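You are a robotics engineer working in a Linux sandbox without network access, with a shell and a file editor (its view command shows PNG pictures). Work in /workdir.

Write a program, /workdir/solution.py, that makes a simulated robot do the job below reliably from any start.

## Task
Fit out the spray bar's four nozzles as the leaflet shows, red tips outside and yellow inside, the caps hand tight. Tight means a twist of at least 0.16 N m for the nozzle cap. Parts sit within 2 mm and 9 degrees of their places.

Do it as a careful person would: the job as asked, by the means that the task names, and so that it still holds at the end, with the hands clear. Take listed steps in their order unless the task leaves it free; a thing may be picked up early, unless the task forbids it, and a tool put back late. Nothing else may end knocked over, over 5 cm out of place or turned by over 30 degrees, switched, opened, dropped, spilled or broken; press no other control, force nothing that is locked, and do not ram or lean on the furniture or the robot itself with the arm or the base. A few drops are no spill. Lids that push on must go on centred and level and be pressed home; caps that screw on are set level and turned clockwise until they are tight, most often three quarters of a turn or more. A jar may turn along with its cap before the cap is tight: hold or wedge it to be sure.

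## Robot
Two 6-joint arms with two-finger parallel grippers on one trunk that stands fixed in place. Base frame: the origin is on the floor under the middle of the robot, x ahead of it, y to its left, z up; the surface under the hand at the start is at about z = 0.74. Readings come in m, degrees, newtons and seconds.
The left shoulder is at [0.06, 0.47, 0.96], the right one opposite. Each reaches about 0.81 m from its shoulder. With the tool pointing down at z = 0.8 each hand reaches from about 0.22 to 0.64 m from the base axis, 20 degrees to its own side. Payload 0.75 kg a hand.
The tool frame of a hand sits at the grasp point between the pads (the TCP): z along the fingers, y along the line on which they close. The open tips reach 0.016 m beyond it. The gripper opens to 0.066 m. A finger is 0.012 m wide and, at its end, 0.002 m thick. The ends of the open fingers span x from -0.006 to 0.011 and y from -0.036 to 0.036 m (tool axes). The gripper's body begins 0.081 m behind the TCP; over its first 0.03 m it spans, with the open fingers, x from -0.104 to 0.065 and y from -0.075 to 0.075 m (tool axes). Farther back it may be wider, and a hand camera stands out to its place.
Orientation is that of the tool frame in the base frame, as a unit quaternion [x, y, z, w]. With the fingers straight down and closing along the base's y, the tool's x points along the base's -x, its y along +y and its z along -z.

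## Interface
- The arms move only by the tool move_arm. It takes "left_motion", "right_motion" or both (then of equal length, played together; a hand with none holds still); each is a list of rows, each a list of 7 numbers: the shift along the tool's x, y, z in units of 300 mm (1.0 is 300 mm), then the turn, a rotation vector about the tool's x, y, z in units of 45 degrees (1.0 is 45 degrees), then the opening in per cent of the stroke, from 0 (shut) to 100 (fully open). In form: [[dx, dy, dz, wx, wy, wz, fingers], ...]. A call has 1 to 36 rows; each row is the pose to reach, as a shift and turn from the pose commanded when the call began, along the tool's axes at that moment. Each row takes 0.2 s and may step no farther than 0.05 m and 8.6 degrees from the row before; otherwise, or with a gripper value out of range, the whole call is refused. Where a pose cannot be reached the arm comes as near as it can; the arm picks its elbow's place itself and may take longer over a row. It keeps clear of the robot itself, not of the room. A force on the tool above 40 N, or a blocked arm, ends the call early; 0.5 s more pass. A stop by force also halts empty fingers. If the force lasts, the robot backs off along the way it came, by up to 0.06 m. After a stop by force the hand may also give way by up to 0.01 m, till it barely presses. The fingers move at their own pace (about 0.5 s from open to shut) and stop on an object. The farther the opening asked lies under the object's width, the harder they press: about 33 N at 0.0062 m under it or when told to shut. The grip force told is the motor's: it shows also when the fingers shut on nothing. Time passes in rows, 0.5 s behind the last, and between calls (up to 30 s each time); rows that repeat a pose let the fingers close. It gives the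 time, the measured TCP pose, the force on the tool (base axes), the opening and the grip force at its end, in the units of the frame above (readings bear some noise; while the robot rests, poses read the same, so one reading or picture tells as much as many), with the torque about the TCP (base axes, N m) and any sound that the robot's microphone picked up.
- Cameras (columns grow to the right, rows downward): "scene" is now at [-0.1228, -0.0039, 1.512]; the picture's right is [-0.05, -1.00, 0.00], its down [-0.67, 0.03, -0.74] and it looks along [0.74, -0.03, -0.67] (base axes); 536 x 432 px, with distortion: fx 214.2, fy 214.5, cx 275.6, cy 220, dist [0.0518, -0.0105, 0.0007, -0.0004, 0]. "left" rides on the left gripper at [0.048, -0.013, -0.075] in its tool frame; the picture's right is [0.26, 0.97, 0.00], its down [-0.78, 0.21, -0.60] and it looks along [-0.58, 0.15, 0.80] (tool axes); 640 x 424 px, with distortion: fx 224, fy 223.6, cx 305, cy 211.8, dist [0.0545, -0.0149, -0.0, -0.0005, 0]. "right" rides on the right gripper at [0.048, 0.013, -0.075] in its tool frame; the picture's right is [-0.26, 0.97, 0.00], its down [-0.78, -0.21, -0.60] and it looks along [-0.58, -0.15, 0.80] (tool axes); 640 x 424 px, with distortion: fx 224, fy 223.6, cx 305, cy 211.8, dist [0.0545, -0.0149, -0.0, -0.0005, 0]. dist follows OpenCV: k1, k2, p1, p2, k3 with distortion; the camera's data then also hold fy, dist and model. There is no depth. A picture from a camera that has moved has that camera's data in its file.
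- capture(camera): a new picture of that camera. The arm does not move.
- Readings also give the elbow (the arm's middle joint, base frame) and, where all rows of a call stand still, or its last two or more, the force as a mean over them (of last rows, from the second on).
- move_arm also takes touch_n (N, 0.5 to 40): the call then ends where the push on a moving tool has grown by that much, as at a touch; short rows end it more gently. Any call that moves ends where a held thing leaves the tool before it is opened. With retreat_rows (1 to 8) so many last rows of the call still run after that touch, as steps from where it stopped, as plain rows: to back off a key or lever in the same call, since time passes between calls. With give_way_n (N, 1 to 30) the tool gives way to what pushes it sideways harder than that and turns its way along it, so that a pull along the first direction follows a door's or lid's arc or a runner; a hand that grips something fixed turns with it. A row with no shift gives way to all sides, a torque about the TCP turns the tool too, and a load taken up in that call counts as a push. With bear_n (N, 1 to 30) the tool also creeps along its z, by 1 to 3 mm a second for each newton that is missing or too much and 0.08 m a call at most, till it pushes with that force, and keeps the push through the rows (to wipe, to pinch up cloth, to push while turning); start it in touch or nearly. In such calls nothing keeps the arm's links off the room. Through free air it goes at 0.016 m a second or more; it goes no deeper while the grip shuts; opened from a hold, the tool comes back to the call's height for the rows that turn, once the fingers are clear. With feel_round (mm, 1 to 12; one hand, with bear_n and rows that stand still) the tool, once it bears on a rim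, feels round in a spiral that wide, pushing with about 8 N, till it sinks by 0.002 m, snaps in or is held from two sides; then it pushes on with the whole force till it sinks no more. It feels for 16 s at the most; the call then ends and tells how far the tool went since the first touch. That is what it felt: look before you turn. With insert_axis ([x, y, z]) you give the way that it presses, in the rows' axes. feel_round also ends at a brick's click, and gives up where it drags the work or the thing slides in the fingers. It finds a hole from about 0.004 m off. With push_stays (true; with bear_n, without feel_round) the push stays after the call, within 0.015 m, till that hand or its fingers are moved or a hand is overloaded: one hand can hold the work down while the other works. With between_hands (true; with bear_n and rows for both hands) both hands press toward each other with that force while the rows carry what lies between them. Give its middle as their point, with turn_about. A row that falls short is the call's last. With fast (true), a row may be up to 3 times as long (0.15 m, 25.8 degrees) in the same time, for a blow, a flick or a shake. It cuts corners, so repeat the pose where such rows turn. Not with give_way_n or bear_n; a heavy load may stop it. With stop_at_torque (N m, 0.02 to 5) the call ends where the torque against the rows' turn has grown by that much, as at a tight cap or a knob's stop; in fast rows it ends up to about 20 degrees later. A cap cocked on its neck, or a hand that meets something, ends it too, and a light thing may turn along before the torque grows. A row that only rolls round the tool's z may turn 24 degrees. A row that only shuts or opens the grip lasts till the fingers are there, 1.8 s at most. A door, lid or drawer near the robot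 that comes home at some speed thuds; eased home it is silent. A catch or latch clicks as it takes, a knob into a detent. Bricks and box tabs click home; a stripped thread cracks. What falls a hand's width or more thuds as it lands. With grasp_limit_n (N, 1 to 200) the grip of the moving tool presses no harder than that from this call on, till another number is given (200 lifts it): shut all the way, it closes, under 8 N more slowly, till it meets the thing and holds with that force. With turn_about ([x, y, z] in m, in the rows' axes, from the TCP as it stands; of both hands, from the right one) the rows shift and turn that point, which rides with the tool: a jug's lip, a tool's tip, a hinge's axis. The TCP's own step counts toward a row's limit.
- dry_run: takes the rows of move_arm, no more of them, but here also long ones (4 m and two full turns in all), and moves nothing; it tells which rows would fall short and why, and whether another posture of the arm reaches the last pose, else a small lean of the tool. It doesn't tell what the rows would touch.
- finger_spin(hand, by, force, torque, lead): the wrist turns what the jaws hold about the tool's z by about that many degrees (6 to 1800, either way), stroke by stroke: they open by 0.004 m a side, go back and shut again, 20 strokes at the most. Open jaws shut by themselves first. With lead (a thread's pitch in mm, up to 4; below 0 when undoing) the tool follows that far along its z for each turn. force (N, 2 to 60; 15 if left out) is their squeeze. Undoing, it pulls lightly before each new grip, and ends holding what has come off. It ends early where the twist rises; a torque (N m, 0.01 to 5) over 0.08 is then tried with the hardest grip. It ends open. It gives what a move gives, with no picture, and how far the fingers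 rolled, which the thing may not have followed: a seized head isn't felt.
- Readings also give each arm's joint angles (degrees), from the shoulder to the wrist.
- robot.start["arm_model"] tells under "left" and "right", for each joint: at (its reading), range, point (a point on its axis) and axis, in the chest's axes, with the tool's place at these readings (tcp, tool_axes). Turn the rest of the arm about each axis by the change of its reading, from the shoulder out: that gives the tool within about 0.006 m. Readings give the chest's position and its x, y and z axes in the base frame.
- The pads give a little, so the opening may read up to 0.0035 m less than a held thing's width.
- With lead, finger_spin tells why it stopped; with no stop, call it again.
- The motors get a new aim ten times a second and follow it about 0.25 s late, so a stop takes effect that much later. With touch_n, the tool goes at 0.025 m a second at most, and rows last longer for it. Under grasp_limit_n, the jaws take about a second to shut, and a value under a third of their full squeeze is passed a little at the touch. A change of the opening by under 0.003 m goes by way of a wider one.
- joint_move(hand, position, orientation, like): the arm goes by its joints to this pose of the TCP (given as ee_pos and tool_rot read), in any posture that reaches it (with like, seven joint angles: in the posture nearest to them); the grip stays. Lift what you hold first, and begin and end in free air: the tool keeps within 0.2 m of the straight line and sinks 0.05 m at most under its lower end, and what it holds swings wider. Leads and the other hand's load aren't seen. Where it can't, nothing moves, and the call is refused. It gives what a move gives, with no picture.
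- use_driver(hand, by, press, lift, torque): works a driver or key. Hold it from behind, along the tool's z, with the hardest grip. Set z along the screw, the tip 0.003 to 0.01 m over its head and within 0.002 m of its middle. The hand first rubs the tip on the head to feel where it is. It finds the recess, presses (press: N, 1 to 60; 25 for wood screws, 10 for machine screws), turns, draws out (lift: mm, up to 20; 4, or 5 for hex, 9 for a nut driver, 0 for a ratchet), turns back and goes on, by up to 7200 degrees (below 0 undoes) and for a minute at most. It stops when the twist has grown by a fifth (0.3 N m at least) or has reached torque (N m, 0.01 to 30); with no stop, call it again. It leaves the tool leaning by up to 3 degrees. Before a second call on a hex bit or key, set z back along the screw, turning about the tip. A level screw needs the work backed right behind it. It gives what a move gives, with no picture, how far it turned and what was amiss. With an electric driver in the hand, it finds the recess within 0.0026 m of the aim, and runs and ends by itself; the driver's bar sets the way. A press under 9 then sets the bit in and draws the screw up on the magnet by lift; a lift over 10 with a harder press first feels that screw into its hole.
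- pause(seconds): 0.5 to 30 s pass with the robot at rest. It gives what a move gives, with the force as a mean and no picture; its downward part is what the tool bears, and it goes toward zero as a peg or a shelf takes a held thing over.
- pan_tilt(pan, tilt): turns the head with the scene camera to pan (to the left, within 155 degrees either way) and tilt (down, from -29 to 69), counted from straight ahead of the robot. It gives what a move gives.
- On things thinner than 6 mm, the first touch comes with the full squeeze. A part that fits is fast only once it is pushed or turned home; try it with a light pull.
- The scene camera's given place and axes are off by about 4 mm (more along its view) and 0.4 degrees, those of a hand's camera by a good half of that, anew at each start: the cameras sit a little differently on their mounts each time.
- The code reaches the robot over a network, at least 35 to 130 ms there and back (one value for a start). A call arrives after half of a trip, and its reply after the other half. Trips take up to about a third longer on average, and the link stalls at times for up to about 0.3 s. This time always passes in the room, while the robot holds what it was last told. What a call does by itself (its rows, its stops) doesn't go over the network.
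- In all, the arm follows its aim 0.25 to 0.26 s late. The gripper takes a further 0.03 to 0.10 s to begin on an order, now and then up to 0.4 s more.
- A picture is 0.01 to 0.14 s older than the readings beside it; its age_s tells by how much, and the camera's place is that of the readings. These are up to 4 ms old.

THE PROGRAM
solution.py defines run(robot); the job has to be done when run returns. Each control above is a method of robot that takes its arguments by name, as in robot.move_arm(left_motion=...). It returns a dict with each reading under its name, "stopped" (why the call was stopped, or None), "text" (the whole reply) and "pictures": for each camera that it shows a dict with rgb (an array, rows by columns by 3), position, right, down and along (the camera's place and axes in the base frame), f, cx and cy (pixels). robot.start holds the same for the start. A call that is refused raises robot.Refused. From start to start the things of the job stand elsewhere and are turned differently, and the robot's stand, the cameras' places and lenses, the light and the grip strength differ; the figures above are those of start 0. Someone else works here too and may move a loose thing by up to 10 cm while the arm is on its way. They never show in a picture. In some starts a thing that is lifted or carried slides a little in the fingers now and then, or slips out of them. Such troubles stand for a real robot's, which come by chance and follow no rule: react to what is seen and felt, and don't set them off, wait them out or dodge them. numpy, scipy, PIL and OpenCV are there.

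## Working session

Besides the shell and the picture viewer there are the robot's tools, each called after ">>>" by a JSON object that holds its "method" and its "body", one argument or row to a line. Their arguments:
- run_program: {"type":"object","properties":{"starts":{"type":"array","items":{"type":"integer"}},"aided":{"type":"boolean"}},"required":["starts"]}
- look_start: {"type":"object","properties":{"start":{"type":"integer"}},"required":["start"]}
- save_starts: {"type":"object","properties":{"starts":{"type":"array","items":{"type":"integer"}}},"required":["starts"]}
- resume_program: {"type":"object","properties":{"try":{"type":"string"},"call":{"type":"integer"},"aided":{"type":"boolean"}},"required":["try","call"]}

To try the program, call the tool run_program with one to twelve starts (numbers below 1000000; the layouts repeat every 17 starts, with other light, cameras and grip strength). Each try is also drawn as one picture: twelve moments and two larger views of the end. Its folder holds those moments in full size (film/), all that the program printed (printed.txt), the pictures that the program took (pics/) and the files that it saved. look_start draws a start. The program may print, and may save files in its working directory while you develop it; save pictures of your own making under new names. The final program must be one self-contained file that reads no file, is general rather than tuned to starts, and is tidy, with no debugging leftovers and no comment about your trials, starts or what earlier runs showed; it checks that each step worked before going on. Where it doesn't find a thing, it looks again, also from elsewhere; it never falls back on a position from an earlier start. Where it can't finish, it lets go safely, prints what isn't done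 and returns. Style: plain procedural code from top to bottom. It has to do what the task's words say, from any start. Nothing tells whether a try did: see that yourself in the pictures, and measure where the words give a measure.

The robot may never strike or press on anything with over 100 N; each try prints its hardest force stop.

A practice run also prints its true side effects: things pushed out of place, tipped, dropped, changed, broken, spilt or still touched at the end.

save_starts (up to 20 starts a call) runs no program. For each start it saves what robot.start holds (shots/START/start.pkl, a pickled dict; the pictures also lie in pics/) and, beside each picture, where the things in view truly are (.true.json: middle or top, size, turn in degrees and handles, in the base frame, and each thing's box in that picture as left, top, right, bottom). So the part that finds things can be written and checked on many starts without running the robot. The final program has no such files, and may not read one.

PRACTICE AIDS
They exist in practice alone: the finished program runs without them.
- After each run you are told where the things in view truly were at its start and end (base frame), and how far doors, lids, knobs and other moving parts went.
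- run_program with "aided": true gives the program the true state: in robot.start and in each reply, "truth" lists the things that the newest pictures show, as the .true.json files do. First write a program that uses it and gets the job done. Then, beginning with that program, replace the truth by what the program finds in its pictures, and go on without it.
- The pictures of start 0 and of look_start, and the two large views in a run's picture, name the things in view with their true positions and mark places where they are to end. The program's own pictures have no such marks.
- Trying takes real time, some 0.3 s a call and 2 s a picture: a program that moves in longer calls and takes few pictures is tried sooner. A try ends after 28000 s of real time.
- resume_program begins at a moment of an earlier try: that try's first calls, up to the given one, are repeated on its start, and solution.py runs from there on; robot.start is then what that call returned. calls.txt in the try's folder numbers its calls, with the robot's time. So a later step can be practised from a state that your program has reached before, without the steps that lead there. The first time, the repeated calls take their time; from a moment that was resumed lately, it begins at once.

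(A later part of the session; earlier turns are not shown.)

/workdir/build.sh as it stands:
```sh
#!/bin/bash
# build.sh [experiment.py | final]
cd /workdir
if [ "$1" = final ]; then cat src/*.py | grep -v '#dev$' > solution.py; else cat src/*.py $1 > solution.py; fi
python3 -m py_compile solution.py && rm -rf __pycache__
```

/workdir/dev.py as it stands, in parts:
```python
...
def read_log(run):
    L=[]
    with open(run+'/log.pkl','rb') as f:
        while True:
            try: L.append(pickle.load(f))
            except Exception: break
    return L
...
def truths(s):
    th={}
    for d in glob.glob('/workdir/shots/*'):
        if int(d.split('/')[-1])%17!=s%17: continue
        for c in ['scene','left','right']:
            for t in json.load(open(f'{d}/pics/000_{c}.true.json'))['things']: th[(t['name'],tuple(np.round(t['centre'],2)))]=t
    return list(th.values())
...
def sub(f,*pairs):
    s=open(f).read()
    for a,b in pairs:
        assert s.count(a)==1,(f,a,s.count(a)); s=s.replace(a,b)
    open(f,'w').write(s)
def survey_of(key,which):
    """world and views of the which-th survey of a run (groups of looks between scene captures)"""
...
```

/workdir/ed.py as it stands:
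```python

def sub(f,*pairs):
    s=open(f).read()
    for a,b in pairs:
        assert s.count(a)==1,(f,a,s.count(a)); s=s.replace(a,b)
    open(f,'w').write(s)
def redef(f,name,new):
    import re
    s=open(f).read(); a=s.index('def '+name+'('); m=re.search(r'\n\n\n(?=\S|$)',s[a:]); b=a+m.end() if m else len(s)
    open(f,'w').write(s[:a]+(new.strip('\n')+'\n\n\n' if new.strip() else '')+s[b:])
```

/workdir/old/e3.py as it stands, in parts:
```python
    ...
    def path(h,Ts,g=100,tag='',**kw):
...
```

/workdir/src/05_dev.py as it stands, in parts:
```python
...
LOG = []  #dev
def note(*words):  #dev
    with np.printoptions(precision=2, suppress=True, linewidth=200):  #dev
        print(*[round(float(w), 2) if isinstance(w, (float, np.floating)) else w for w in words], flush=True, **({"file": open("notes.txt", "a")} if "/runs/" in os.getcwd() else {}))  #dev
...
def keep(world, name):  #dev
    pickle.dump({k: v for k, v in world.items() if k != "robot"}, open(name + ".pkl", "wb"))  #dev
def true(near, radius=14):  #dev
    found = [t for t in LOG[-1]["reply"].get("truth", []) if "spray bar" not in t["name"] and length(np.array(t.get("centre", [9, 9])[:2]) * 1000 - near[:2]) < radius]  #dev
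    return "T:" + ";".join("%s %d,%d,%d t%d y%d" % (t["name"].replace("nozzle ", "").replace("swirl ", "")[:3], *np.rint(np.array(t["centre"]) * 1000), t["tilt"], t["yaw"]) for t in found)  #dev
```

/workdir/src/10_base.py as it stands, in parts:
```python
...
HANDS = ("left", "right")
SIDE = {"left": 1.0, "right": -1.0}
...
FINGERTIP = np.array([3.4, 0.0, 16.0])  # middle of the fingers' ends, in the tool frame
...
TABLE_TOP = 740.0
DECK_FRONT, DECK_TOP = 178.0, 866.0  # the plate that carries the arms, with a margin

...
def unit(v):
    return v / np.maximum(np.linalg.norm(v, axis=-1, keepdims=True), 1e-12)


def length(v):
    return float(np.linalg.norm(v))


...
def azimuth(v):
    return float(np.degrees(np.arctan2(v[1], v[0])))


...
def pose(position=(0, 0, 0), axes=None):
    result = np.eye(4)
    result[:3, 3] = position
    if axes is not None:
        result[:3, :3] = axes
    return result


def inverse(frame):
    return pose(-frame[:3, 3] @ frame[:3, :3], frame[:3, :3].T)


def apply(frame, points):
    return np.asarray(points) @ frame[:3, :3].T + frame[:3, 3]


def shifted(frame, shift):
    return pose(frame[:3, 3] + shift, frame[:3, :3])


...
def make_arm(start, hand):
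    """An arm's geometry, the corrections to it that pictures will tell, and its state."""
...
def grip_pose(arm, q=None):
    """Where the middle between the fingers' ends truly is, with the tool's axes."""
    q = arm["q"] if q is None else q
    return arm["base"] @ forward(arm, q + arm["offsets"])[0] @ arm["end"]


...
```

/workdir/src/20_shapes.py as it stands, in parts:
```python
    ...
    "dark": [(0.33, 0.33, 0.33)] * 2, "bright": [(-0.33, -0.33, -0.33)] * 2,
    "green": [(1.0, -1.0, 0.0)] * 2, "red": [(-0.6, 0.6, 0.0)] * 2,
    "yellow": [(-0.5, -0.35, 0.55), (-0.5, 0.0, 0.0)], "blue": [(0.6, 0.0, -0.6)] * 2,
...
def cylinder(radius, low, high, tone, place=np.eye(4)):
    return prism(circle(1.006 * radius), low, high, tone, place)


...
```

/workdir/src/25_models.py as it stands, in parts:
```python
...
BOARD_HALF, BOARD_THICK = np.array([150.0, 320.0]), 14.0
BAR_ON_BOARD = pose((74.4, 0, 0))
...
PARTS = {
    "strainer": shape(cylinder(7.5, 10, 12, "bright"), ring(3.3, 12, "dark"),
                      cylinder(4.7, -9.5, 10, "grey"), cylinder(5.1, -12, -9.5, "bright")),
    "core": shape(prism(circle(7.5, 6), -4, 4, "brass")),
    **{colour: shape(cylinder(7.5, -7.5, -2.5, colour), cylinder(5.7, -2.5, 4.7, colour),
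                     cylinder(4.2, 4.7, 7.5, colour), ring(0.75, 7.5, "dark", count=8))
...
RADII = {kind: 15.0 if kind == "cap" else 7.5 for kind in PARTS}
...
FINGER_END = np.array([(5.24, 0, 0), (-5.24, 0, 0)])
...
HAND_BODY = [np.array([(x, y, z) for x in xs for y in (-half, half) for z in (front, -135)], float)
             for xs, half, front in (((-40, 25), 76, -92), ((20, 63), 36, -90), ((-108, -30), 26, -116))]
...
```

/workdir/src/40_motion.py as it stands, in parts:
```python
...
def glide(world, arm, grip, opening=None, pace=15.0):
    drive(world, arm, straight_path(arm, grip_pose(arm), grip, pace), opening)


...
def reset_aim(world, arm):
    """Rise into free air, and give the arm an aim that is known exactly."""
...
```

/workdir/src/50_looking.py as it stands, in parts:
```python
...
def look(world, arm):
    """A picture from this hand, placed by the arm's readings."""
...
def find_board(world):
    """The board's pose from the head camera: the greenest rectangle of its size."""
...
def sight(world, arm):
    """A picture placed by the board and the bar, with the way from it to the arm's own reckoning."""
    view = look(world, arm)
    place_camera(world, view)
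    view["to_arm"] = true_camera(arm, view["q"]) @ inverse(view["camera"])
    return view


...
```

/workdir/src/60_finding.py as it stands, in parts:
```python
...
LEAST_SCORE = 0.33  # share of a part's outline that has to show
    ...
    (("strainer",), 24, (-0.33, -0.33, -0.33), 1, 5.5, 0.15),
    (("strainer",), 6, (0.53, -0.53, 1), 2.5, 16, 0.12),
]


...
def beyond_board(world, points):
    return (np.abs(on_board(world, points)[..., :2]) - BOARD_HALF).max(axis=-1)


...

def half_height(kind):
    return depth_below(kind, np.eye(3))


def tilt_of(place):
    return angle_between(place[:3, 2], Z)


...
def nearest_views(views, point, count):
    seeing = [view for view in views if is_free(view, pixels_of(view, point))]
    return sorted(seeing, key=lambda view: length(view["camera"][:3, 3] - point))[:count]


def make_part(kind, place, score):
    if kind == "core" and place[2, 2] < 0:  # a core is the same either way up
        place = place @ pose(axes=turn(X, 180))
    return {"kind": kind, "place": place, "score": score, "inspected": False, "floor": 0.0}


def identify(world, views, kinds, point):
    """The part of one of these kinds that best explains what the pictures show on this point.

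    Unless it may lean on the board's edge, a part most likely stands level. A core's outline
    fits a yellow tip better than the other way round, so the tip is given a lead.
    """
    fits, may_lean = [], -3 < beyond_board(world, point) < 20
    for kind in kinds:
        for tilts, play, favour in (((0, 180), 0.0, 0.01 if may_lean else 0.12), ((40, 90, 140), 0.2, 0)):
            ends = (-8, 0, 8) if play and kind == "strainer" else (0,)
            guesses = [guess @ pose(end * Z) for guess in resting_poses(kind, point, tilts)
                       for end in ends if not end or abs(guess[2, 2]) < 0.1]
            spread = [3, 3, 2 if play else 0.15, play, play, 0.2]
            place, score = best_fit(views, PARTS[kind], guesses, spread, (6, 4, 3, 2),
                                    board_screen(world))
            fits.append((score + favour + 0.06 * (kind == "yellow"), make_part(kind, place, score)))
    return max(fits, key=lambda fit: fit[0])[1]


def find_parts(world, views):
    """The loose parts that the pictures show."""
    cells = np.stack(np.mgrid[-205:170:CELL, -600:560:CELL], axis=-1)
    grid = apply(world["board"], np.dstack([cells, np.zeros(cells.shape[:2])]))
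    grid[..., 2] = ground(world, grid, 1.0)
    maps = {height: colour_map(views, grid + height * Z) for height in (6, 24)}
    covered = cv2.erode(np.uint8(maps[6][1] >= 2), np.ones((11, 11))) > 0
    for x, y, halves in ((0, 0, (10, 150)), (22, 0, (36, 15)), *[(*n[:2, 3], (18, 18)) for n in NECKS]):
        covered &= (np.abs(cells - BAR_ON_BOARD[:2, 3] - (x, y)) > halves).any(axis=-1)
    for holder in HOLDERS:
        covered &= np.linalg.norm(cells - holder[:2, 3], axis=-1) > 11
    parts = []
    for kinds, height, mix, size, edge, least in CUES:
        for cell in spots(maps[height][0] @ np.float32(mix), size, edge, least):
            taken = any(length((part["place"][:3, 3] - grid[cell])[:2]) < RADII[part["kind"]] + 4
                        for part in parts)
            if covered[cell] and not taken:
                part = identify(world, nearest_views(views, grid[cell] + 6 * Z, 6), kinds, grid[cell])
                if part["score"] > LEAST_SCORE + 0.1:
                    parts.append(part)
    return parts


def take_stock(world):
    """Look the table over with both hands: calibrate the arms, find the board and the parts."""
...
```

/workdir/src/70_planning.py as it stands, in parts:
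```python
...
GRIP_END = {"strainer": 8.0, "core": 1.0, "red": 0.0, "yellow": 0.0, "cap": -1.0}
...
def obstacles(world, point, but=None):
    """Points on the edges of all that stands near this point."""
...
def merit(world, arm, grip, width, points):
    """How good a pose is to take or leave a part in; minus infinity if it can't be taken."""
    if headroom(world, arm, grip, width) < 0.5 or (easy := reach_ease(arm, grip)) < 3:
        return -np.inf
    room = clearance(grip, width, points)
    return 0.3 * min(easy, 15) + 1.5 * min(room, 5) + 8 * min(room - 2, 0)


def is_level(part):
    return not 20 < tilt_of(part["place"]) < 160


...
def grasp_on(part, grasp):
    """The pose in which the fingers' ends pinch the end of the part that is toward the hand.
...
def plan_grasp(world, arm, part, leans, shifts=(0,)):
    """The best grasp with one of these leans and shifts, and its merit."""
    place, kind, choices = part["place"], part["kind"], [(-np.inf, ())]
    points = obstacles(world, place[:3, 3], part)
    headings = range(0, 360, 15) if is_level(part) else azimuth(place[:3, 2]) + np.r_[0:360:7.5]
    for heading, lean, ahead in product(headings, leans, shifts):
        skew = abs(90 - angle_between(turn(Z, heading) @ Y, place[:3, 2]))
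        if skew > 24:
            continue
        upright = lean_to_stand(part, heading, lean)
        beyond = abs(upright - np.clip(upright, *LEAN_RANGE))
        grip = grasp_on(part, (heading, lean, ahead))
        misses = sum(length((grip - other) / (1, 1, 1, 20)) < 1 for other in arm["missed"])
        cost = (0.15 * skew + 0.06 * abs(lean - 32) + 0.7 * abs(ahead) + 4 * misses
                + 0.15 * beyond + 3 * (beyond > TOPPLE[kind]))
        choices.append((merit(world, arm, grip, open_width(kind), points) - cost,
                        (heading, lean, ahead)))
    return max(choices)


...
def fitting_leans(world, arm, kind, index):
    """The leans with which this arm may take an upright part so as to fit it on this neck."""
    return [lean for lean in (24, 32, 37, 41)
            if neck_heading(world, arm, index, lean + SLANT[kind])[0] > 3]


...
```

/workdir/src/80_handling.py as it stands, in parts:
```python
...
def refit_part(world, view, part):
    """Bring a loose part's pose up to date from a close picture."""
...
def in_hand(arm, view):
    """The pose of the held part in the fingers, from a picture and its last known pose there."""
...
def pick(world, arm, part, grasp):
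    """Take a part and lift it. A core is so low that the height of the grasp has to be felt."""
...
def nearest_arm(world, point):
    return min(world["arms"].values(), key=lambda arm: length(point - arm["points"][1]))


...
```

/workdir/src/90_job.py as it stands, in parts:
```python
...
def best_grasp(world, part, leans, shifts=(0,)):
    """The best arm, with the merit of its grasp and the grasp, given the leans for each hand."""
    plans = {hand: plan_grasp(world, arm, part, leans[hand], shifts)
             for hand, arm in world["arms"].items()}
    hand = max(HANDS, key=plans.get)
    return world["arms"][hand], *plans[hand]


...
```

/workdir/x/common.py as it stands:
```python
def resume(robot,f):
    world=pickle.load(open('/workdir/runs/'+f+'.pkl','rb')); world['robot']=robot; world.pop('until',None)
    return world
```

View /workdir/v/a.png

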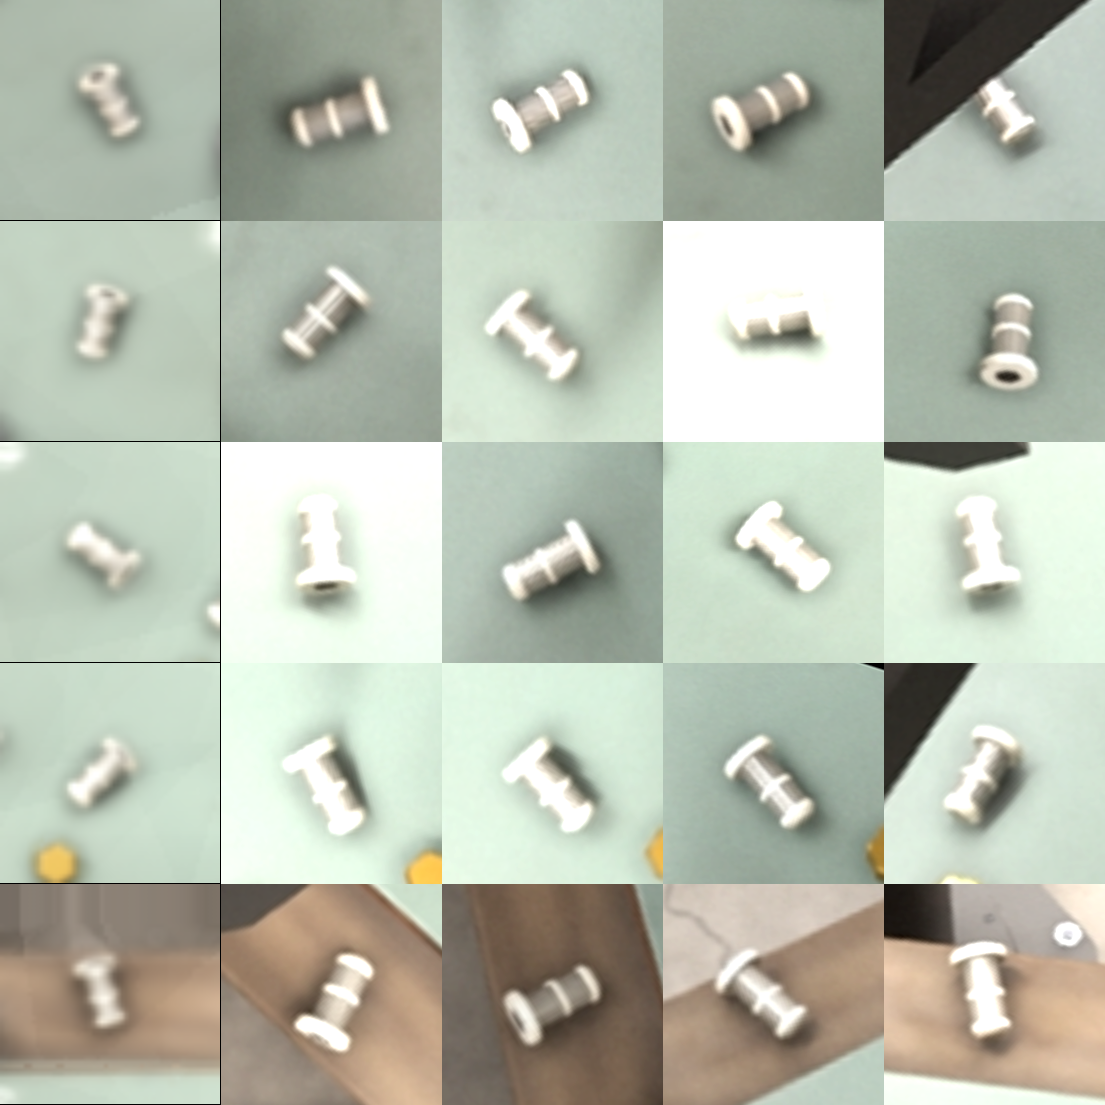

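```bash
cd /workdir && cat > p1.py <<'E'
from ed import *
sub('src/60_finding.py',('''    (("strainer",), 6, (0.53, -0.53, 1), 2.5, 16, 0.12),
''','''    (("strainer",), 6, (0.53, -0.53, 1), 2.5, 16, 0.12),
    (("strainer",), 6, (1, -1, 0), 2.5, 16, 0.035),
'''),('''def half_height(kind):''','''def gap_under(world, kind, place):
    """How far a part in this pose keeps from the table and the board."""
    points = apply(place, PARTS[kind]["rows"][:, 0])
    heights = points[:, 2] - TABLE_TOP
    return np.minimum(heights, np.maximum(heights - BOARD_THICK, beyond_board(world, points))).min()


def half_height(kind):'''),
('''            fits.append((score + favour''','''            score -= 0.04 * max(0.0, abs(gap_under(world, kind, place)) - 1.5)
            fits.append((score + favour'''),
('''            taken = any(length((part["place"][:3, 3] - grid[cell])[:2]) < RADII[part["kind"]] + 4
                        for part in parts)
            if covered[cell] and not taken:
                part = identify(world, nearest_views(views, grid[cell] + 6 * Z, 6), kinds, grid[cell])
                if part["score"] > LEAST_SCORE + 0.1:
                    parts.append(part)
''','''            if covered[cell] and best_score_at(parts, grid[cell]) < 0.55:
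                parts.append(identify(world, nearest_views(views, grid[cell] + 6 * Z, 6), kinds,
                                      grid[cell]))
'''),
('''    return parts


def take_stock''','''    return [part for part in parts
            if part["score"] >= max(LEAST_SCORE + 0.1, best_score_at(parts, part["place"][:3, 3]))]


def take_stock'''),
('''def find_parts(''','''def best_score_at(parts, point):
    return max((part["score"] for part in parts
                if length((part["place"][:3, 3] - point)[:2]) < RADII[part["kind"]] + 4), default=0)


def find_parts('''))
sub('src/20_shapes.py',('"red": [(-0.6, 0.6, 0.0)] * 2','"red": [(-0.6, 0.6, 0.0), (-0.4, 0.0, 0.0)]'))
sub('src/25_models.py',('''cylinder(4.7, -9.5, 10, "grey"), cylinder(5.1, -12, -9.5, "bright")),''','''cylinder(4.7, -9.5, 10, "grey"), cylinder(5.1, -12, -9.5, "bright"),
                      cylinder(5.1, -1.3, 0.3, "bright")),'''))
E
python3 p1.py; cat > t33.py <<'E'
from dev import *
import dev
from multiprocessing import Pool
def ev(spec):
    key,which=spec.split(':'); f=f'/tmp/sv_{key}_{which}.pkl'
    if not os.path.exists(f):
        w,V,T=survey_of(key,int(which)); [v.pop('rgb') for v in V]; pickle.dump((w,V,T),open(f,'wb'))
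    world,views,T=pickle.load(open(f,'rb')); t0=time.time(); P=find_parts(world,views); out=[]; good=[]
    for t in T:
        c=np.array(t['centre'])*1000
        if c[2]>775: continue
        k=next(k for k in PARTS if k in t['name']); m=[p for p in P if length((p['place'][:3,3]-c)[:2])<11]
        P=[p for p in P if not any(p is q for q in m)]; tt=min(t['tilt'],180-t['tilt']) if k=='core' else t['tilt']
        if len(m)==1 and m[0]['kind']==k and tt<5 and tilt_of(m[0]['place'])<12 and m[0]['score']>.55: good.append(m[0]['score'])
        else: out.append('%s t%d -> %s'%(k[:3],tt,' '.join('%s %.2f t%d'%(p['kind'][:3],p['score'],tilt_of(p['place'])) for p in m) or 'MISSED %s'%c))
    return '%s %ds ok %d min %.2f | %s | false %s'%(spec[-4:],time.time()-t0,len(good),min(good),'; '.join(out),' '.join('%s %.2f b%d'%(p['kind'][:3],p['score'],beyond_board(world,p['place'][:3,3])) for p in P))
for r in Pool(2).imap(ev,[s if '_' in s else '031_start'+s for s in sys.argv[1:]]): print(r,flush=True)
E
time python3 t33.py 54:4 55:3 61:5 61:1 67:0 56:0 57:0 66:0 52:0 51:0 53:0 55:0
```

```text
54:4 97s ok 6 min 0.63 | cap t180 -> cap 0.66 t180 | false 
55:3 100s ok 13 min 0.70 | str t83 -> str 0.67 t78; cap t90 -> cap 0.54 t89 | false cap 0.47 b173 cap 0.45 b168 cap 0.45 b163 str 0.44 b-15
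61:5 89s ok 13 min 0.70 | str t83 -> str 0.62 t79; cap t41 -> cap 0.70 t41 | false 
61:1 83s ok 14 min 0.67 | str t83 -> str 0.58 t86; str t83 -> str 0.54 t87; str t83 -> str 0.62 t79; cap t41 -> cap 0.70 t41 | false cap 0.44 b158
67:0 110s ok 17 min 0.64 | cor t37 -> cor 0.74 t38 | false red 0.45 b156 cap 0.48 b168 str 0.43 b-15 str 0.43 b154
56:0 121s ok 16 min 0.68 | cor t40 -> cor 0.75 t37; cap t90 -> cap 0.58 t90 | false cap 0.44 b168 str 0.43 b164
57:0 114s ok 16 min 0.60 | cor t37 -> cor 0.72 t40; cap t90 -> cap 0.62 t91 | false 
66:0 82s ok 15 min 0.55 | cor t90 -> cor 0.73 t85; cap t36 -> cap 0.72 t36; cap t180 -> cap 0.63 t180 | false red 0.45 b155 cap 0.48 b169
52:0 119s ok 17 min 0.66 | cap t37 -> cap 0.67 t38 | false red 0.47 b157 cap 0.44 b168
51:0 134s ok 17 min 0.64 | cor t90 -> cor 0.75 t85 | false cap 0.49 b167
Still running in the background as job /tmp/bash_jobs.1000/03baac79d5f2 (pid 14336).
```

```bash
cd /workdir && sleep 100; tail -5 /tmp/bash_jobs.1000/03baac79d5f2/stdout | head -5 | tail -2; cat > t34.py <<'E'
from dev import *
for run in sorted(glob.glob('runs/02[6-9]_*')+glob.glob('runs/03*')):
    if not os.path.exists(run+'/notes.txt') or "robot's body" not in open(run+'/notes.txt').read() or not os.path.exists(run+'/t0.pkl'): continue
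    w=pickle.load(open(run+'/t0.pkl','rb'))
    for e in read_log(run):
        k=[k for k in e['reply'] if 'out of reach' in k]
        if k and 'body' in e['reply'][k[0]]:
            a=e['aim']; sh=w['arms'][e['hand']]['points'][1]; c=apply(a,np.vstack(HAND_BODY)+FINGERTIP); s=np.array([1,SIDE[e['hand']],1])
            print(run[5:],e['hand'][0],'tcp',(a[:3,3]*s).round(),'wrist',(apply(a,-200*Z)*s).round(),'x',a[:3,0]*s,'q',np.degrees(e['q']).round(),e['reply'][k[0]][:7],e['reply'][k[0]][-26:-17])
E
python3 t34.py
```

```text
53:0 128s ok 17 min 0.60 | red t180 -> red 0.83 t180 | false 
55:0 104s ok 16 min 0.69 | str t83 -> str 0.54 t79; cap t90 -> cap 0.54 t88 | false cap 0.50 b173 cap 0.44 b167 cap 0.46 b163 str 0.44 b-15
031_start54 r tcp [332. 214. 786.] wrist [222. 221. 953.] x [0.84 0.   0.55] q [ 57.  17. 133. -72.  28. -58.] row 27  y 0.019 m
031_start54 r tcp [332. 215. 786.] wrist [223. 222. 954.] x [0.84 0.   0.54] q [ 57.  17. 133. -73.  28. -58.] row 14  y 0.018 m
031_start55 r tcp [339. -77. 771.] wrist [227. -43. 934.] x [ 0.79 -0.21  0.58] q [  72.   51.   66.  -39.   49. -100.] row 1 ( y 0.006 m
031_start67 l tcp [337.  68. 789.] wrist [221.  77. 952.] x [ 0.81 -0.03  0.58] q [ 68.  32. 103. -52.  42. -75.] row 27  y 0.006 m
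```

```bash
cd /workdir && cat > p1.py <<'E'
from ed import *
sub('src/10_base.py',('178.0, 866.0','189.0, 866.0'))
sub('src/70_planning.py',('''        if skew > 24:
''','''        if skew > (7 if kind == "strainer" and not is_level(part) else 24):
'''))
E
python3 p1.py; cat > t35.py <<'E'
from dev import *
from multiprocessing import Pool
def setup(s):
    st=pickle.load(open('shots/0/start.pkl','rb')); T=truths(s); b=[t for t in T if t['name']=='spray bar board']
    if b: c=np.array(b[0]['centre'])*1000
    else: c=np.array(BOARDS[s])
    w={'arms':{h:make_arm(st,h) for h in HANDS},'board':pose((c[0],c[1],754)),'parts':[]}; w['bar']=w['board']@BAR_ON_BOARD
    for t in T:
        k=next((k for k in PARTS if k in t['name'] and any(n in t['name'] for n in ('nozzle','swirl','spray tip'))),None)
        if k: w['parts'].append({**make_part(k,pose(np.array(t['centre'])*1000),1.),'t':t['tilt']})
    return w
BOARDS={0:(455,110),1:(455,-40),2:(505,10),10:(455,60),15:(455,-40),16:(505,-40)}
def ev(s):
    try: w=setup(s)
    except KeyError: return '%d no board'%s
    out=[]
    for p in w['parts']:
        if p['kind']=='blue' or 5<p['t']<175: continue
        idx={'red':(0,3),'yellow':(1,2)}.get(p['kind'],(0,1,2,3))
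        leans={h:sorted({l for i in idx for l in fitting_leans(w,a,p['kind'],i)}) for h,a in w['arms'].items()}
        v=best_grasp(w,p,leans)[1]
        if v<4:
            a,v2,g=best_grasp(w,p,dict.fromkeys(HANDS,eval(os.environ.get('L','(-15,8,30)'))),(-3,0,3))
            if v2<7: out.append('%s %s b%d: %.0f / %.0f %s %s'%(p['kind'][:3],p['place'][:2,3].round(),beyond_board(w,p['place'][:3,3]),v,v2,a['hand'][0],g))
    return '%d n%d %s'%(s,len(w['parts']),' | '.join(out))
if __name__=='__main__':
    for r in Pool(2).imap(ev,[int(a) for a in sys.argv[1:]] or range(17)): print(r,flush=True)
E
time python3 t35.py
```

```text
0 n18 
1 n17 
2 n18 
3 n16 
4 n16 
5 no board
6 no board
7 no board
8 no board
9 no board
10 n16 
11 no board
12 no board
13 no board
14 no board
15 n16 
16 n16 
real	0m38.152s
user	1m11.217s
sys	0m1.532s
```

```bash
cd /workdir && python3 - <<'E'
from dev import *
import dev
dev.note=lambda *a:None
B={}
for d in sorted(glob.glob('shots/*'),key=lambda d:int(d[6:])):
    s=int(d[6:])%17
    if s in B: continue
    st=pickle.load(open(d+'/start.pkl','rb'))
    class R:
        def capture(self,camera): return st
    b=find_board({'robot':R(),'calls':0})[:2,3]; B[s]=(int(round((b[0]-5)/50)*50+5),int(round((b[1]-10)/50)*50+10))
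print(B)
s=open('t35.py').read(); import re
s=re.sub(r'BOARDS=\{.*\}','BOARDS=%r'%B,s).replace("if v2<7","if v2<9")
open('t35.py','w').write(s)
E
python3 t35.py
```

```text
{0: (455, 110), 1: (455, -40), 2: (505, 10), 3: (505, 10), 4: (455, 60), 5: (505, 10), 6: (455, -40), 7: (505, 10), 8: (455, -40), 9: (505, 10), 10: (455, 60), 11: (505, 60), 12: (405, 10), 13: (505, 10), 14: (455, -40), 15: (455, -40), 16: (505, -40)}
0 n18 yel [ 297. -193.] b8: -inf / 7 r (0, -15, -3)
1 n17 
2 n18 
3 n16 
4 n16 
5 n16 
6 n16 
7 n16 
8 n16 
9 n16 
10 n16 
11 n16 yel [347. 204.] b8: -1 / 6 l (0, 8, -3)
12 n16 
13 n16 
14 n16 
15 n16 
16 n16 
```

```bash
cd /workdir && cat > x/e19.py <<'E'
plain_fingers=set_fingers; CUR={}
def set_fingers(world,arm,opening,**o):
    if 'grasp_limit_n' not in o: return plain_fingers(world,arm,opening,**o)
    view=sight(world,arm); part=dict(CUR['part']); refit_part(world,view,part)
    g=inverse(view['to_arm'])@grip_pose(arm); d=apply(g,FINGER_END[1])-part['place'][:3,3]; fw=unit(g[:3,2]*(1,1,0))
    CUR['geo']=[view['n'],d@fw,d@np.cross(Z,fw),4-d[2],(azimuth(g[:3,1])-azimuth(part['place'][:3,0]))%60]; CUR['w']=[]
    for f in CUR['force']:
        plain_fingers(world,arm,opening,grasp_limit_n=f); CUR['w'].append(round(arm['width'],1))
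def run(robot):
    world = {"robot": robot, "arms": {hand: make_arm(robot.start, hand) for hand in HANDS},"board": None, "parts": [], "done": 0,"calls":0}
    take_stock(world); keep(world,'t0'); rng=np.random.default_rng(int(world['board'][1,3]*1000)%100000)
    for part in [p for p in world['parts'] if p['kind']=='core' and p['score']>.6 and is_level(p)]:
        for n in range(12):
            arm=nearest_arm(world,part['place'][:3,3]); pts=obstacles(world,part['place'][:3,3],part)
            GRIP_END['core']=float(rng.choice([1,0.])); ahead=float(rng.choice([-1,1])); CUR.update(part=part,force=[(20,),(30,),(7,30)][rng.integers(3)],geo=None)
            H=[h for h in range(0,360,10) if merit(world,arm,grasp_on(part,(h,32,0)),28,pts)>9]
            if not H: break
            ok=1
            try:
                pick(world,arm,part,(float(rng.choice(H)),32,ahead))
                held=in_hand(arm,sight(world,arm)); g=grip_pose(arm); g=shifted(g,(part['place'][2,3]-(g@held)[2,3]+1)*Z); CUR['w'].append(round(tilt_of(g@held)))
                glide(world,arm,g,pace=6); plain_fingers(world,arm,28); glide(world,arm,shifted(g,26*Z))
            except RuntimeError as e:
                ok=0; note('TROUBLE',e); plain_fingers(world,arm,40); reset_aim(world,arm)
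            arm['load']=None; look(world,arm); c=part['place'][:3,3]
            if CUR['geo']: note('RES',ok,sum(CUR['force']),GRIP_END['core'],ahead,*CUR['geo'],CUR['w'],true(c,40))
            world['parts']=[p for p in world['parts'] if p is not part]
            T=[np.array(t['centre'])*1000 for t in LOG[-1]['reply']['truth'] if 'core' in t['name'] and t['tilt']%180<3]
            T=[t for t in T if all(length(t-p['place'][:3,3])>12 for p in world['parts']) and length(t-c)<120]
            if not ok:
                if not T: break
                part['place'][:3,3]=min(T,key=lambda t:length(t-c))
            world['parts'].append(part)
E
./build.sh "x/common.py x/e19.py"
```

```text
(no output)
```

>>> {"method": "run_program", "body": {
  "starts": [67,55,58,60,64,65],
  "aided": true
}}

```text
start 67: the program ran to its end; ended at 1082 s after 676 calls; force stops 0; side effects: none; picture: runs/032_start67/film.png
truly, at the start (base frame, m): nozzle strainer middle [0.403, -0.222, 0.766], turned -172.0 degrees; swirl core middle [0.443, 0.003, 0.758], turned -54.0 degrees; red spray tip middle [0.562, -0.371, 0.748], turned -171.0 degrees; nozzle strainer middle [0.512, -0.009, 0.766], turned -2.0 degrees; swirl core middle [0.347, 0.079, 0.747], turned -29.0 degrees; yellow spray tip middle [0.441, -0.322, 0.761], turned -172.0 degrees; nozzle strainer middle [0.337, -0.045, 0.752], turned -52.0 degrees; swirl core middle [0.553, 0.245, 0.758], turned 14.0 degrees; yellow spray tip middle [0.525, 0.039, 0.761], turned 141.0 degrees; swirl core middle [0.381, 0.263, 0.758], turned -18.0 degrees; red spray tip middle [0.588, -0.249, 0.761], turned 97.0 degrees; nozzle cap middle [0.471, -0.416, 0.749], turned 124.0 degrees; nozzle cap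 middle [0.466, 0.131, 0.763], turned -127.0 degrees; nozzle cap middle [0.394, 0.041, 0.763], turned 35.0 degrees; nozzle cap middle [0.472, -0.057, 0.763], turned -169.0 degrees; blue spray tip middle [0.49, -0.284, 0.761], turned -90.0 degrees
truly, at the end (base frame, m): nozzle strainer middle [0.403, -0.222, 0.766], turned -172.0 degrees; swirl core middle [0.447, 0.006, 0.758], turned -43.0 degrees; yellow spray tip middle [0.441, -0.322, 0.761], turned -172.0 degrees; swirl core middle [0.576, 0.229, 0.758], turned 9.0 degrees; yellow spray tip middle [0.525, 0.039, 0.761], turned 141.0 degrees; nozzle strainer middle [0.427, 0.206, 0.766], turned -132.0 degrees; swirl core middle [0.413, 0.163, 0.758], turned -35.0 degrees; nozzle cap middle [0.471, -0.416, 0.749], turned 124.0 degrees; nozzle cap middle [0.466, 0.131, 0.763], turned -127.0 degrees; nozzle cap middle [0.394, 0.041, 0.763], turned 35.0 degrees; nozzle cap middle [0.472, -0.057, 0.763], turned -169.0 degrees; spray bar board middle [0.505, -0.04, 0.752], turned -90.0 degrees; spray bar pipe middle [0.595, -0.04, 0.781], turned -90.0 degrees; blue spray tip middle [0.49, -0.1, 0.761], turned -90.0 degrees; spark plug packet middle [0.48, -0.525, 0.75], turned -6.0 degrees; service kit box left front ear middle [0.426, -0.63, 0.741], turned to -0.0 degrees (shut 90.0, open 0.0)
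truly, parts that move: service kit box left front ear turns from 90 (shut) to 0 (open) degrees: -0 at the start, -0 to -0 on the way, -0 at the end; service kit box left side turns from 90 (shut) to 0 (open) degrees: 0 at the start, 0 to 0 on the way, 0 at the end; service kit box inner wall turns from 90 (shut) to 0 (open) degrees: -0 at the start, -0 to -0 on the way, -0 at the end; service kit box wall top turns from 90 (shut) to 0 (open) degrees: -0 at the start, -0 to -0 on the way, -0 at the end; service kit box front wall turns from 90 (shut) to 0 (open) degrees: -0 at the start, -0 to -0 on the way, -0 at the end

start 55: the program ran to its end; ended at 885 s after 655 calls; force stops 1, the hardest at 40 N; side effects: bar core0 on the floor; picture: runs/032_start55/film.png
truly, at the start (base frame, m): nozzle strainer middle [0.306, -0.089, 0.766], turned -142.0 degrees; swirl core middle [0.345, 0.064, 0.758], turned 93.0 degrees; swirl core middle [0.442, 0.349, 0.758], turned -67.0 degrees; yellow spray tip middle [0.421, -0.031, 0.761], turned -51.0 degrees; nozzle strainer middle [0.481, -0.067, 0.766], turned -111.0 degrees; swirl core middle [0.346, 0.406, 0.744], turned -118.0 degrees; yellow spray tip middle [0.323, 0.109, 0.761], turned -95.0 degrees; nozzle strainer middle [0.272, 0.227, 0.746], turned 84.0 degrees; swirl core middle [0.322, 0.322, 0.758], turned -109.0 degrees; red spray tip middle [0.483, -0.291, 0.748], turned 24.0 degrees; nozzle cap middle [0.35, -0.279, 0.756], turned 157.0 degrees; nozzle cap middle [0.417, 0.118, 0.763], turned -95.0 degrees; nozzle cap middle [0.343, 0.004, 0.763], turned -3.0 degrees; nozzle cap middle [0.392, -0.175, 0.763], turned -56.0 degrees; spray bar board middle [0.455, 0.06,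 0.752], turned -90.0 degrees; blue spray tip middle [0.44, 0.0, 0.761], turned -90.0 degrees
truly, at the end (base frame, m): red spray tip middle [0.431, -0.32, 0.748], turned -47.0 degrees; nozzle strainer middle [0.481, 0.365, 0.766], turned -128.0 degrees; swirl core middle [0.473, 0.339, 0.758], turned -66.0 degrees; nozzle strainer middle [0.481, -0.067, 0.766], turned -111.0 degrees; swirl core middle [0.377, 0.411, 0.744], turned -114.0 degrees; nozzle strainer middle [0.272, 0.227, 0.746], turned 84.0 degrees; swirl core middle [0.35, 0.321, 0.758], turned -128.0 degrees; nozzle cap middle [0.35, -0.279, 0.756], turned 157.0 degrees; nozzle cap middle [0.417, 0.118, 0.763], turned -95.0 degrees; nozzle cap middle [0.343, 0.004, 0.763], turned -3.0 degrees; nozzle cap middle [0.392, -0.175, 0.763], turned -56.0 degrees; service kit box left front ear middle [0.376, -0.53, 0.741], turned to -0.0 degrees (shut 90.0, open 0.0); spark plug packet middle [0.43, -0.425, 0.75], turned -6.0 degrees; service kit box left side middle [0.464, -0.53, 0.741], turned to 0.0 degrees (shut 90.0, open 0.0); service kit box inner wall middle [0.325, -0.65, 0.741], turned to -0.0 degrees (shut 90.0, open 0.0); service kit box wall top middle [0.351, -0.65, 0.741], turned to -0.0 degrees (shut 90.0, open 0.0)
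truly, parts that move: service kit box left front ear turns from 90 (shut) to 0 (open) degrees: -0 at the start, -0 to -0 on the way, -0 at the end; service kit box left side turns from 90 (shut) to 0 (open) degrees: 0 at the start, 0 to 0 on the way, 0 at the end; service kit box inner wall turns from 90 (shut) to 0 (open) degrees: -0 at the start, -0 to -0 on the way, -0 at the end; service kit box left back ear turns from 90 (shut) to 0 (open) degrees: 0 at the start, 0 to 0 on the way, 0 at the end; service kit box wall top turns from 90 (shut) to 0 (open) degrees: -0 at the start, -0 to -0 on the way, -0 at the end

start 58: the program ran to its end; ended at 953 s after 621 calls; force stops 0; side effects: none; picture: runs/032_start58/film.png
truly, at the start (base frame, m): nozzle strainer middle [0.48, 0.346, 0.752], turned 98.0 degrees; swirl core middle [0.42, 0.011, 0.758], turned 33.0 degrees; red spray tip middle [0.37, -0.09, 0.761], turned 18.0 degrees; nozzle strainer middle [0.371, 0.149, 0.766], turned 126.0 degrees; nozzle strainer middle [0.398, 0.309, 0.766], turned 160.0 degrees; swirl core middle [0.544, 0.326, 0.758], turned -88.0 degrees; yellow spray tip middle [0.384, -0.026, 0.761], turned -114.0 degrees; nozzle strainer middle [0.532, 0.193, 0.766], turned 164.0 degrees; swirl core middle [0.338, 0.232, 0.744], turned 26.0 degrees; red spray tip middle [0.375, 0.085, 0.761], turned 48.0 degrees; nozzle cap middle [0.515, -0.334, 0.749], turned -174.0 degrees; nozzle cap middle [0.579, -0.209, 0.763], turned -114.0 degrees; nozzle cap middle [0.435, -0.059, 0.763], turned -154.0 degrees; nozzle cap middle [0.418, -0.286, 0.763], turned 91.0 degrees; blue spray tip middle [0.49, -0.05, 0.761], turned -90.0 degrees; blue spray tip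 middle [0.49, -0.234, 0.761], turned -90.0 degrees
truly, at the end (base frame, m): nozzle strainer middle [0.48, 0.346, 0.752], turned 98.0 degrees; nozzle strainer middle [0.371, 0.149, 0.766], turned 126.0 degrees; nozzle strainer middle [0.398, 0.309, 0.766], turned 159.0 degrees; swirl core middle [0.56, 0.326, 0.758], turned -108.0 degrees; nozzle strainer middle [0.532, 0.193, 0.766], turned 164.0 degrees; nozzle cap middle [0.515, -0.334, 0.749], turned -174.0 degrees; nozzle cap middle [0.579, -0.209, 0.763], turned -115.0 degrees; nozzle cap middle [0.438, -0.083, 0.763], turned -117.0 degrees; nozzle cap middle [0.418, -0.286, 0.763], turned 91.0 degrees; spark plug packet middle [0.48, -0.475, 0.75], turned -6.0 degrees; service kit box left front ear middle [0.426, -0.58, 0.741], turned to -0.0 degrees (shut 90.0, open 0.0); service kit box left side middle [0.513, -0.58, 0.741], turned to 0.0 degrees (shut 90.0, open 0.0); spray bar pipe middle [0.595, 0.01, 0.781], turned -90.0 degrees; service kit box inner wall middle [0.375, -0.7, 0.741], turned to -0.0 degrees (shut 90.0, open 0.0); spray bar board middle [0.505, 0.01, 0.752], turned -90.0 degrees; service kit box wall top middle [0.401, -0.7, 0.741], turned to -0.0 degrees (shut 90.0, open 0.0)
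truly, parts that move: service kit box left front ear turns from 90 (shut) to 0 (open) degrees: -0 at the start, -0 to -0 on the way, -0 at the end; service kit box left side turns from 90 (shut) to 0 (open) degrees: 0 at the start, 0 to 0 on the way, 0 at the end; service kit box inner wall turns from 90 (shut) to 0 (open) degrees: -0 at the start, -0 to -0 on the way, -0 at the end; service kit box wall top turns from 90 (shut) to 0 (open) degrees: -0 at the start, -0 to -0 on the way, -0 at the end

start 60: the program ran to its end; ended at 1222 s after 873 calls; force stops 0; side effects: none; picture: runs/032_start60/film.png
truly, at the start (base frame, m): nozzle strainer middle [0.56, 0.312, 0.766], turned 176.0 degrees; swirl core middle [0.421, 0.008, 0.758], turned -156.0 degrees; red spray tip middle [0.404, 0.043, 0.761], turned 95.0 degrees; nozzle strainer middle [0.38, 0.09, 0.766], turned 145.0 degrees; swirl core middle [0.532, 0.176, 0.758], turned 107.0 degrees; yellow spray tip middle [0.384, -0.364, 0.748], turned -60.0 degrees; nozzle strainer middle [0.344, 0.111, 0.752], turned -12.0 degrees; swirl core middle [0.414, -0.038, 0.758], turned 107.0 degrees; yellow spray tip middle [0.383, -0.264, 0.761], turned 5.0 degrees; nozzle strainer middle [0.455, 0.312, 0.766], turned 142.0 degrees; swirl core middle [0.367, 0.019, 0.758], turned -96.0 degrees; red spray tip middle [0.404, -0.086, 0.761], turned 50.0 degrees; nozzle cap middle [0.361, -0.061, 0.763], turned 162.0 degrees; nozzle cap middle [0.478, -0.361, 0.749], turned -2.0 degrees; nozzle cap middle [0.531, -0.28, 0.763], turned -160.0 degrees; nozzle cap middle [0.431, -0.281, 0.763], turned 165.0 degrees
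truly, at the end (base frame, m): nozzle strainer middle [0.56, 0.312, 0.766], turned 176.0 degrees; red spray tip middle [0.404, 0.043, 0.761], turned 94.0 degrees; nozzle strainer middle [0.38, 0.09, 0.766], turned 145.0 degrees; yellow spray tip middle [0.384, -0.364, 0.748], turned -60.0 degrees; nozzle strainer middle [0.344, 0.111, 0.752], turned -12.0 degrees; swirl core middle [0.43, -0.027, 0.758], turned 114.0 degrees; yellow spray tip middle [0.383, -0.264, 0.761], turned 5.0 degrees; nozzle strainer middle [0.455, 0.312, 0.766], turned 142.0 degrees; swirl core middle [0.373, 0.016, 0.758], turned -117.0 degrees; red spray tip middle [0.404, -0.086, 0.761], turned 50.0 degrees; nozzle cap middle [0.361, -0.061, 0.763], turned 162.0 degrees; nozzle cap middle [0.478, -0.361, 0.749], turned -2.0 degrees; nozzle cap middle [0.531, -0.28, 0.763], turned -160.0 degrees; nozzle cap middle [0.431, -0.281, 0.763], turned 165.0 degrees; spray bar board middle [0.505, 0.01, 0.752], turned -90.0 degrees; blue spray tip middle [0.49, -0.05, 0.761], turned -90.0 degrees
truly, parts that move: service kit box left front ear turns from 90 (shut) to 0 (open) degrees: -0 at the start, -0 to -0 on the way, -0 at the end; service kit box left side turns from 90 (shut) to 0 (open) degrees: 0 at the start, 0 to 0 on the way, 0 at the end

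start 64: the program ran to its end; ended at 1040 s after 690 calls; force stops 0; side effects: none; picture: runs/032_start64/film.png
truly, at the start (base frame, m): nozzle strainer middle [0.386, 0.312, 0.766], turned 90.0 degrees; swirl core middle [0.401, -0.118, 0.758], turned 88.0 degrees; red spray tip middle [0.425, 0.201, 0.761], turned 8.0 degrees; nozzle strainer middle [0.543, -0.135, 0.766], turned 51.0 degrees; swirl core middle [0.363, 0.114, 0.758], turned -174.0 degrees; yellow spray tip middle [0.394, 0.01, 0.761], turned -137.0 degrees; nozzle strainer middle [0.364, -0.039, 0.766], turned -46.0 degrees; yellow spray tip middle [0.543, 0.146, 0.761], turned 80.0 degrees; nozzle strainer middle [0.363, 0.048, 0.766], turned -105.0 degrees; swirl core middle [0.514, 0.301, 0.758], turned 166.0 degrees; red spray tip middle [0.534, -0.288, 0.761], turned 115.0 degrees; nozzle cap middle [0.379, -0.275, 0.763], turned 6.0 degrees; nozzle cap middle [0.462, -0.297, 0.763], turned 116.0 degrees; nozzle cap middle [0.48, -0.162, 0.763], turned 100.0 degrees; nozzle cap middle [0.562, -0.344, 0.749], turned -11.0 degrees; spray bar board middle [0.505, 0.01, 0.752], turned -90.0 degrees
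truly, at the end (base frame, m): swirl core middle [0.409, -0.111, 0.758], turned 77.0 degrees; nozzle strainer middle [0.543, -0.135, 0.766], turned 51.0 degrees; swirl core middle [0.376, 0.101, 0.758], turned 173.0 degrees; yellow spray tip middle [0.394, 0.01, 0.761], turned -137.0 degrees; nozzle strainer middle [0.364, -0.039, 0.766], turned -46.0 degrees; yellow spray tip middle [0.543, 0.146, 0.761], turned 80.0 degrees; nozzle strainer middle [0.363, 0.048, 0.766], turned -106.0 degrees; nozzle cap middle [0.379, -0.275, 0.763], turned 6.0 degrees; nozzle cap middle [0.462, -0.297, 0.763], turned 116.0 degrees; nozzle cap middle [0.48, -0.162, 0.763], turned 100.0 degrees; nozzle cap middle [0.562, -0.344, 0.749], turned -11.0 degrees; spray bar board middle [0.505, 0.01, 0.752], turned -90.0 degrees; spray bar pipe middle [0.595, 0.01, 0.781], turned -90.0 degrees; spark plug packet middle [0.48, -0.475, 0.75], turned -6.0 degrees; service kit box left front ear middle [0.426, -0.58, 0.741], turned to -0.0 degrees (shut 90.0, open 0.0); service kit box left side middle [0.513, -0.58, 0.741], turned to 0.0 degrees (shut 90.0, open 0.0)
truly, parts that move: service kit box left front ear turns from 90 (shut) to 0 (open) degrees: -0 at the start, -0 to -0 on the way, -0 at the end; service kit box left side turns from 90 (shut) to 0 (open) degrees: 0 at the start, 0 to 0 on the way, 0 at the end; service kit box inner wall turns from 90 (shut) to 0 (open) degrees: -0 at the start, -0 to -0 on the way, -0 at the end; service kit box wall top turns from 90 (shut) to 0 (open) degrees: -0 at the start, -0 to -0 on the way, -0 at the end; service kit box front wall turns from 90 (shut) to 0 (open) degrees: -0 at the start, -0 to -0 on the way, -0 at the end

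start 65: the program ran to its end; ended at 878 s after 638 calls; force stops 0; side effects: none; picture: runs/032_start65/film.png
truly, at the start (base frame, m): nozzle strainer middle [0.531, 0.14, 0.766], turned 42.0 degrees; swirl core middle [0.343, 0.076, 0.758], turned 167.0 degrees; nozzle strainer middle [0.307, -0.133, 0.766], turned 159.0 degrees; swirl core middle [0.482, -0.058, 0.758], turned -110.0 degrees; yellow spray tip middle [0.339, -0.094, 0.761], turned 43.0 degrees; nozzle strainer middle [0.495, 0.149, 0.766], turned -131.0 degrees; swirl core middle [0.291, 0.021, 0.744], turned 146.0 degrees; yellow spray tip middle [0.316, -0.26, 0.761], turned -21.0 degrees; nozzle strainer middle [0.398, 0.256, 0.766], turned 10.0 degrees; swirl core middle [0.283, 0.123, 0.744], turned 81.0 degrees; red spray tip middle [0.4, -0.247, 0.761], turned 144.0 degrees; nozzle cap middle [0.413, -0.014, 0.763], turned -60.0 degrees; nozzle cap middle [0.326, -0.303, 0.763], turned 1.0 degrees; nozzle cap middle [0.512, -0.248, 0.763], turned -75.0 degrees; nozzle cap middle [0.451, -0.212, 0.763], turned -59.0 degrees; spray bar board middle [0.455, -0.04, 0.752], turned -90.0 degrees
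truly, at the end (base frame, m): swirl core middle [0.358, 0.034, 0.758], turned 55.0 degrees; red spray tip middle [0.398, -0.335, 0.761], turned -37.0 degrees; swirl core middle [0.291, 0.021, 0.744], turned 146.0 degrees; yellow spray tip middle [0.316, -0.26, 0.761], turned -21.0 degrees; swirl core middle [0.275, 0.04, 0.744], turned 34.0 degrees; red spray tip middle [0.4, -0.247, 0.761], turned 144.0 degrees; nozzle cap middle [0.413, -0.014, 0.763], turned -60.0 degrees; nozzle cap middle [0.326, -0.303, 0.763], turned 1.0 degrees; nozzle cap middle [0.512, -0.248, 0.763], turned -75.0 degrees; nozzle cap middle [0.451, -0.212, 0.763], turned -59.0 degrees; spray bar board middle [0.455, -0.04, 0.752], turned -90.0 degrees; blue spray tip middle [0.44, -0.1, 0.761], turned -90.0 degrees; spark plug packet middle [0.43, -0.525, 0.75], turned -6.0 degrees; spray bar pipe middle [0.545, -0.04, 0.781], turned -90.0 degrees; service kit box left front ear middle [0.376, -0.63, 0.741], turned to -0.0 degrees (shut 90.0, open 0.0); service kit box left side middle [0.464, -0.63, 0.741], turned to 0.0 degrees (shut 90.0, open 0.0)
truly, parts that move: service kit box left front ear turns from 90 (shut) to 0 (open) degrees: -0 at the start, -0 to -0 on the way, -0 at the end; service kit box left side turns from 90 (shut) to 0 (open) degrees: 0 at the start, 0 to 0 on the way, 0 at the end; service kit box left back ear turns from 90 (shut) to 0 (open) degrees: 0 at the start, 0 to 0 on the way, 0 at the end
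```

```bash
cd /workdir && grep -h "^RES" runs/032_*/notes.txt | awk '{k=$3" "$4" "$5; n[k]++; if(!$2)m[k]++} END{for(k in n) print k, m[k]+0"/"n[k]}' | sort | tr '\n' ';'; echo; grep -B3 "^RES 0" runs/032_*/notes.txt | grep -v "refit\|pick\|^--" | cut -c15-150 | sed 's/notes.txt.//' | grep -v reset; grep -h TROUBLE runs/032_*/notes.txt | cut -c1-130| sort | uniq -c; grep -h "^RES 1" runs/032_*/notes.txt | awk '{print $7,$8,$9}' | python3 -c "
import sys,numpy as np
a=np.loadtxt(sys.stdin); print(len(a),a.mean(0),a.std(0),np.percentile(a[:,2],[0,2,5,10,25]))"; grep -h "^RES 1" runs/032_*/notes.txt | sed 's/.*, \([0-9]*\)\] .*/\1/' | sort -n | uniq -c | tr -s '\n ' ' '
```

```text
20 0.0 -1.0 0/9;20 0.0 1.0 0/27;20 1.0 -1.0 1/13;20 1.0 1.0 0/19;30 0.0 -1.0 0/12;30 0.0 1.0 0/17;30 1.0 -1.0 4/19;30 1.0 1.0 1/19;37 0.0 -1.0 1/21;37 0.0 1.0 1/26;37 1.0 -1.0 1/25;37 1.0 1.0 0/17;
55/  closed 0.0 [-0.42  0.36 -0.66]
55/TROUBLE the fingers missed a core
55/RES 0 30 1.0 1.0 153 1.81 -0.15 0.51 20.4 [0.0] T:
58/  closed 0.0 [-0.23  0.   -0.37]
58/TROUBLE the fingers missed a core
58/RES 0 30 1.0 -1.0 133 -1.31 0.5 1.26 23.65 [0.0] T:
64/HINDRANCE stopped in row 1 (left hand): the held thing left the tool; the commanded pose is now the measured one None
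64/TROUBLE the robot reports: stopped in row 1 (left hand): the held thing left the tool; the commanded pose is now the measur
64/RES 0 37 0.0 -1.0 154 -1.01 0.28 1.2 46.82 [14.0] T:
65/  closed 0.0 [-0.5   1.25  1.18]
65/TROUBLE the fingers missed a core
65/RES 0 30 1.0 -1.0 82 -1.69 -0.63 1.09 0.18 [0.0] T:cor 493,-42,758 t0 y-44
65/  closed 0.0 [ 0.29  0.54 -0.34]
65/TROUBLE the fingers missed a core
65/RES 0 30 1.0 -1.0 96 -1.5 -0.23 1.46 17.21 [0.0] T:cor 359,40,758 t0 y37
65/HINDRANCE stopped in row 4 (left hand): the held thing left the tool; the commanded pose is now the measured one None
65/TROUBLE the robot reports: stopped in row 4 (left hand): the held thing left the tool; the commanded pose is now the measur
65/RES 0 37 0.0 1.0 131 0.48 0.31 2.71 9.4 [14.2, 13.3, 2] T:cor 359,37,758 t0 y56
65/  closed 0.0 [ 0.76 -0.05  0.26]
65/TROUBLE the fingers missed a core
65/RES 0 37 1.0 -1.0 146 -0.81 -1.01 1.73 55.97 [0.0, 0.0] T:cor 275,126,744 t0 y80
65/  closed 0.0 [ 0.49  0.53 -0.11]
65/TROUBLE the fingers missed a core
65/RES 0 30 1.0 -1.0 150 -1.38 1.31 1.22 20.02 [0.0] T:
67/  closed 0.0 [ 0.22 -0.12  0.12]
67/TROUBLE the fingers missed a core
67/RES 0 20 1.0 -1.0 159 -1.54 0.43 0.9 30.46 [0.0] T:
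      7 TROUBLE the fingers missed a core
      1 TROUBLE the robot reports: stopped in row 1 (left hand): the held thing left the tool; the commanded pose is now the measured one
      1 TROUBLE the robot reports: stopped in row 11 (left hand): the force on the tool passed its limit at 40 N (the readings are from af
      1 TROUBLE the robot reports: stopped in row 4 (left hand): the held thing left the tool; the commanded pose is now the measured one
215 [-0.35306977 -0.0287907   2.382     ] [1.09731294 0.49562498 0.75549165] [0.3   1.054 1.14  1.274 1.83 ]
 11 0 64 1 59 2 37 3 22 4 14 5 5 6 2 7 1 56 
```

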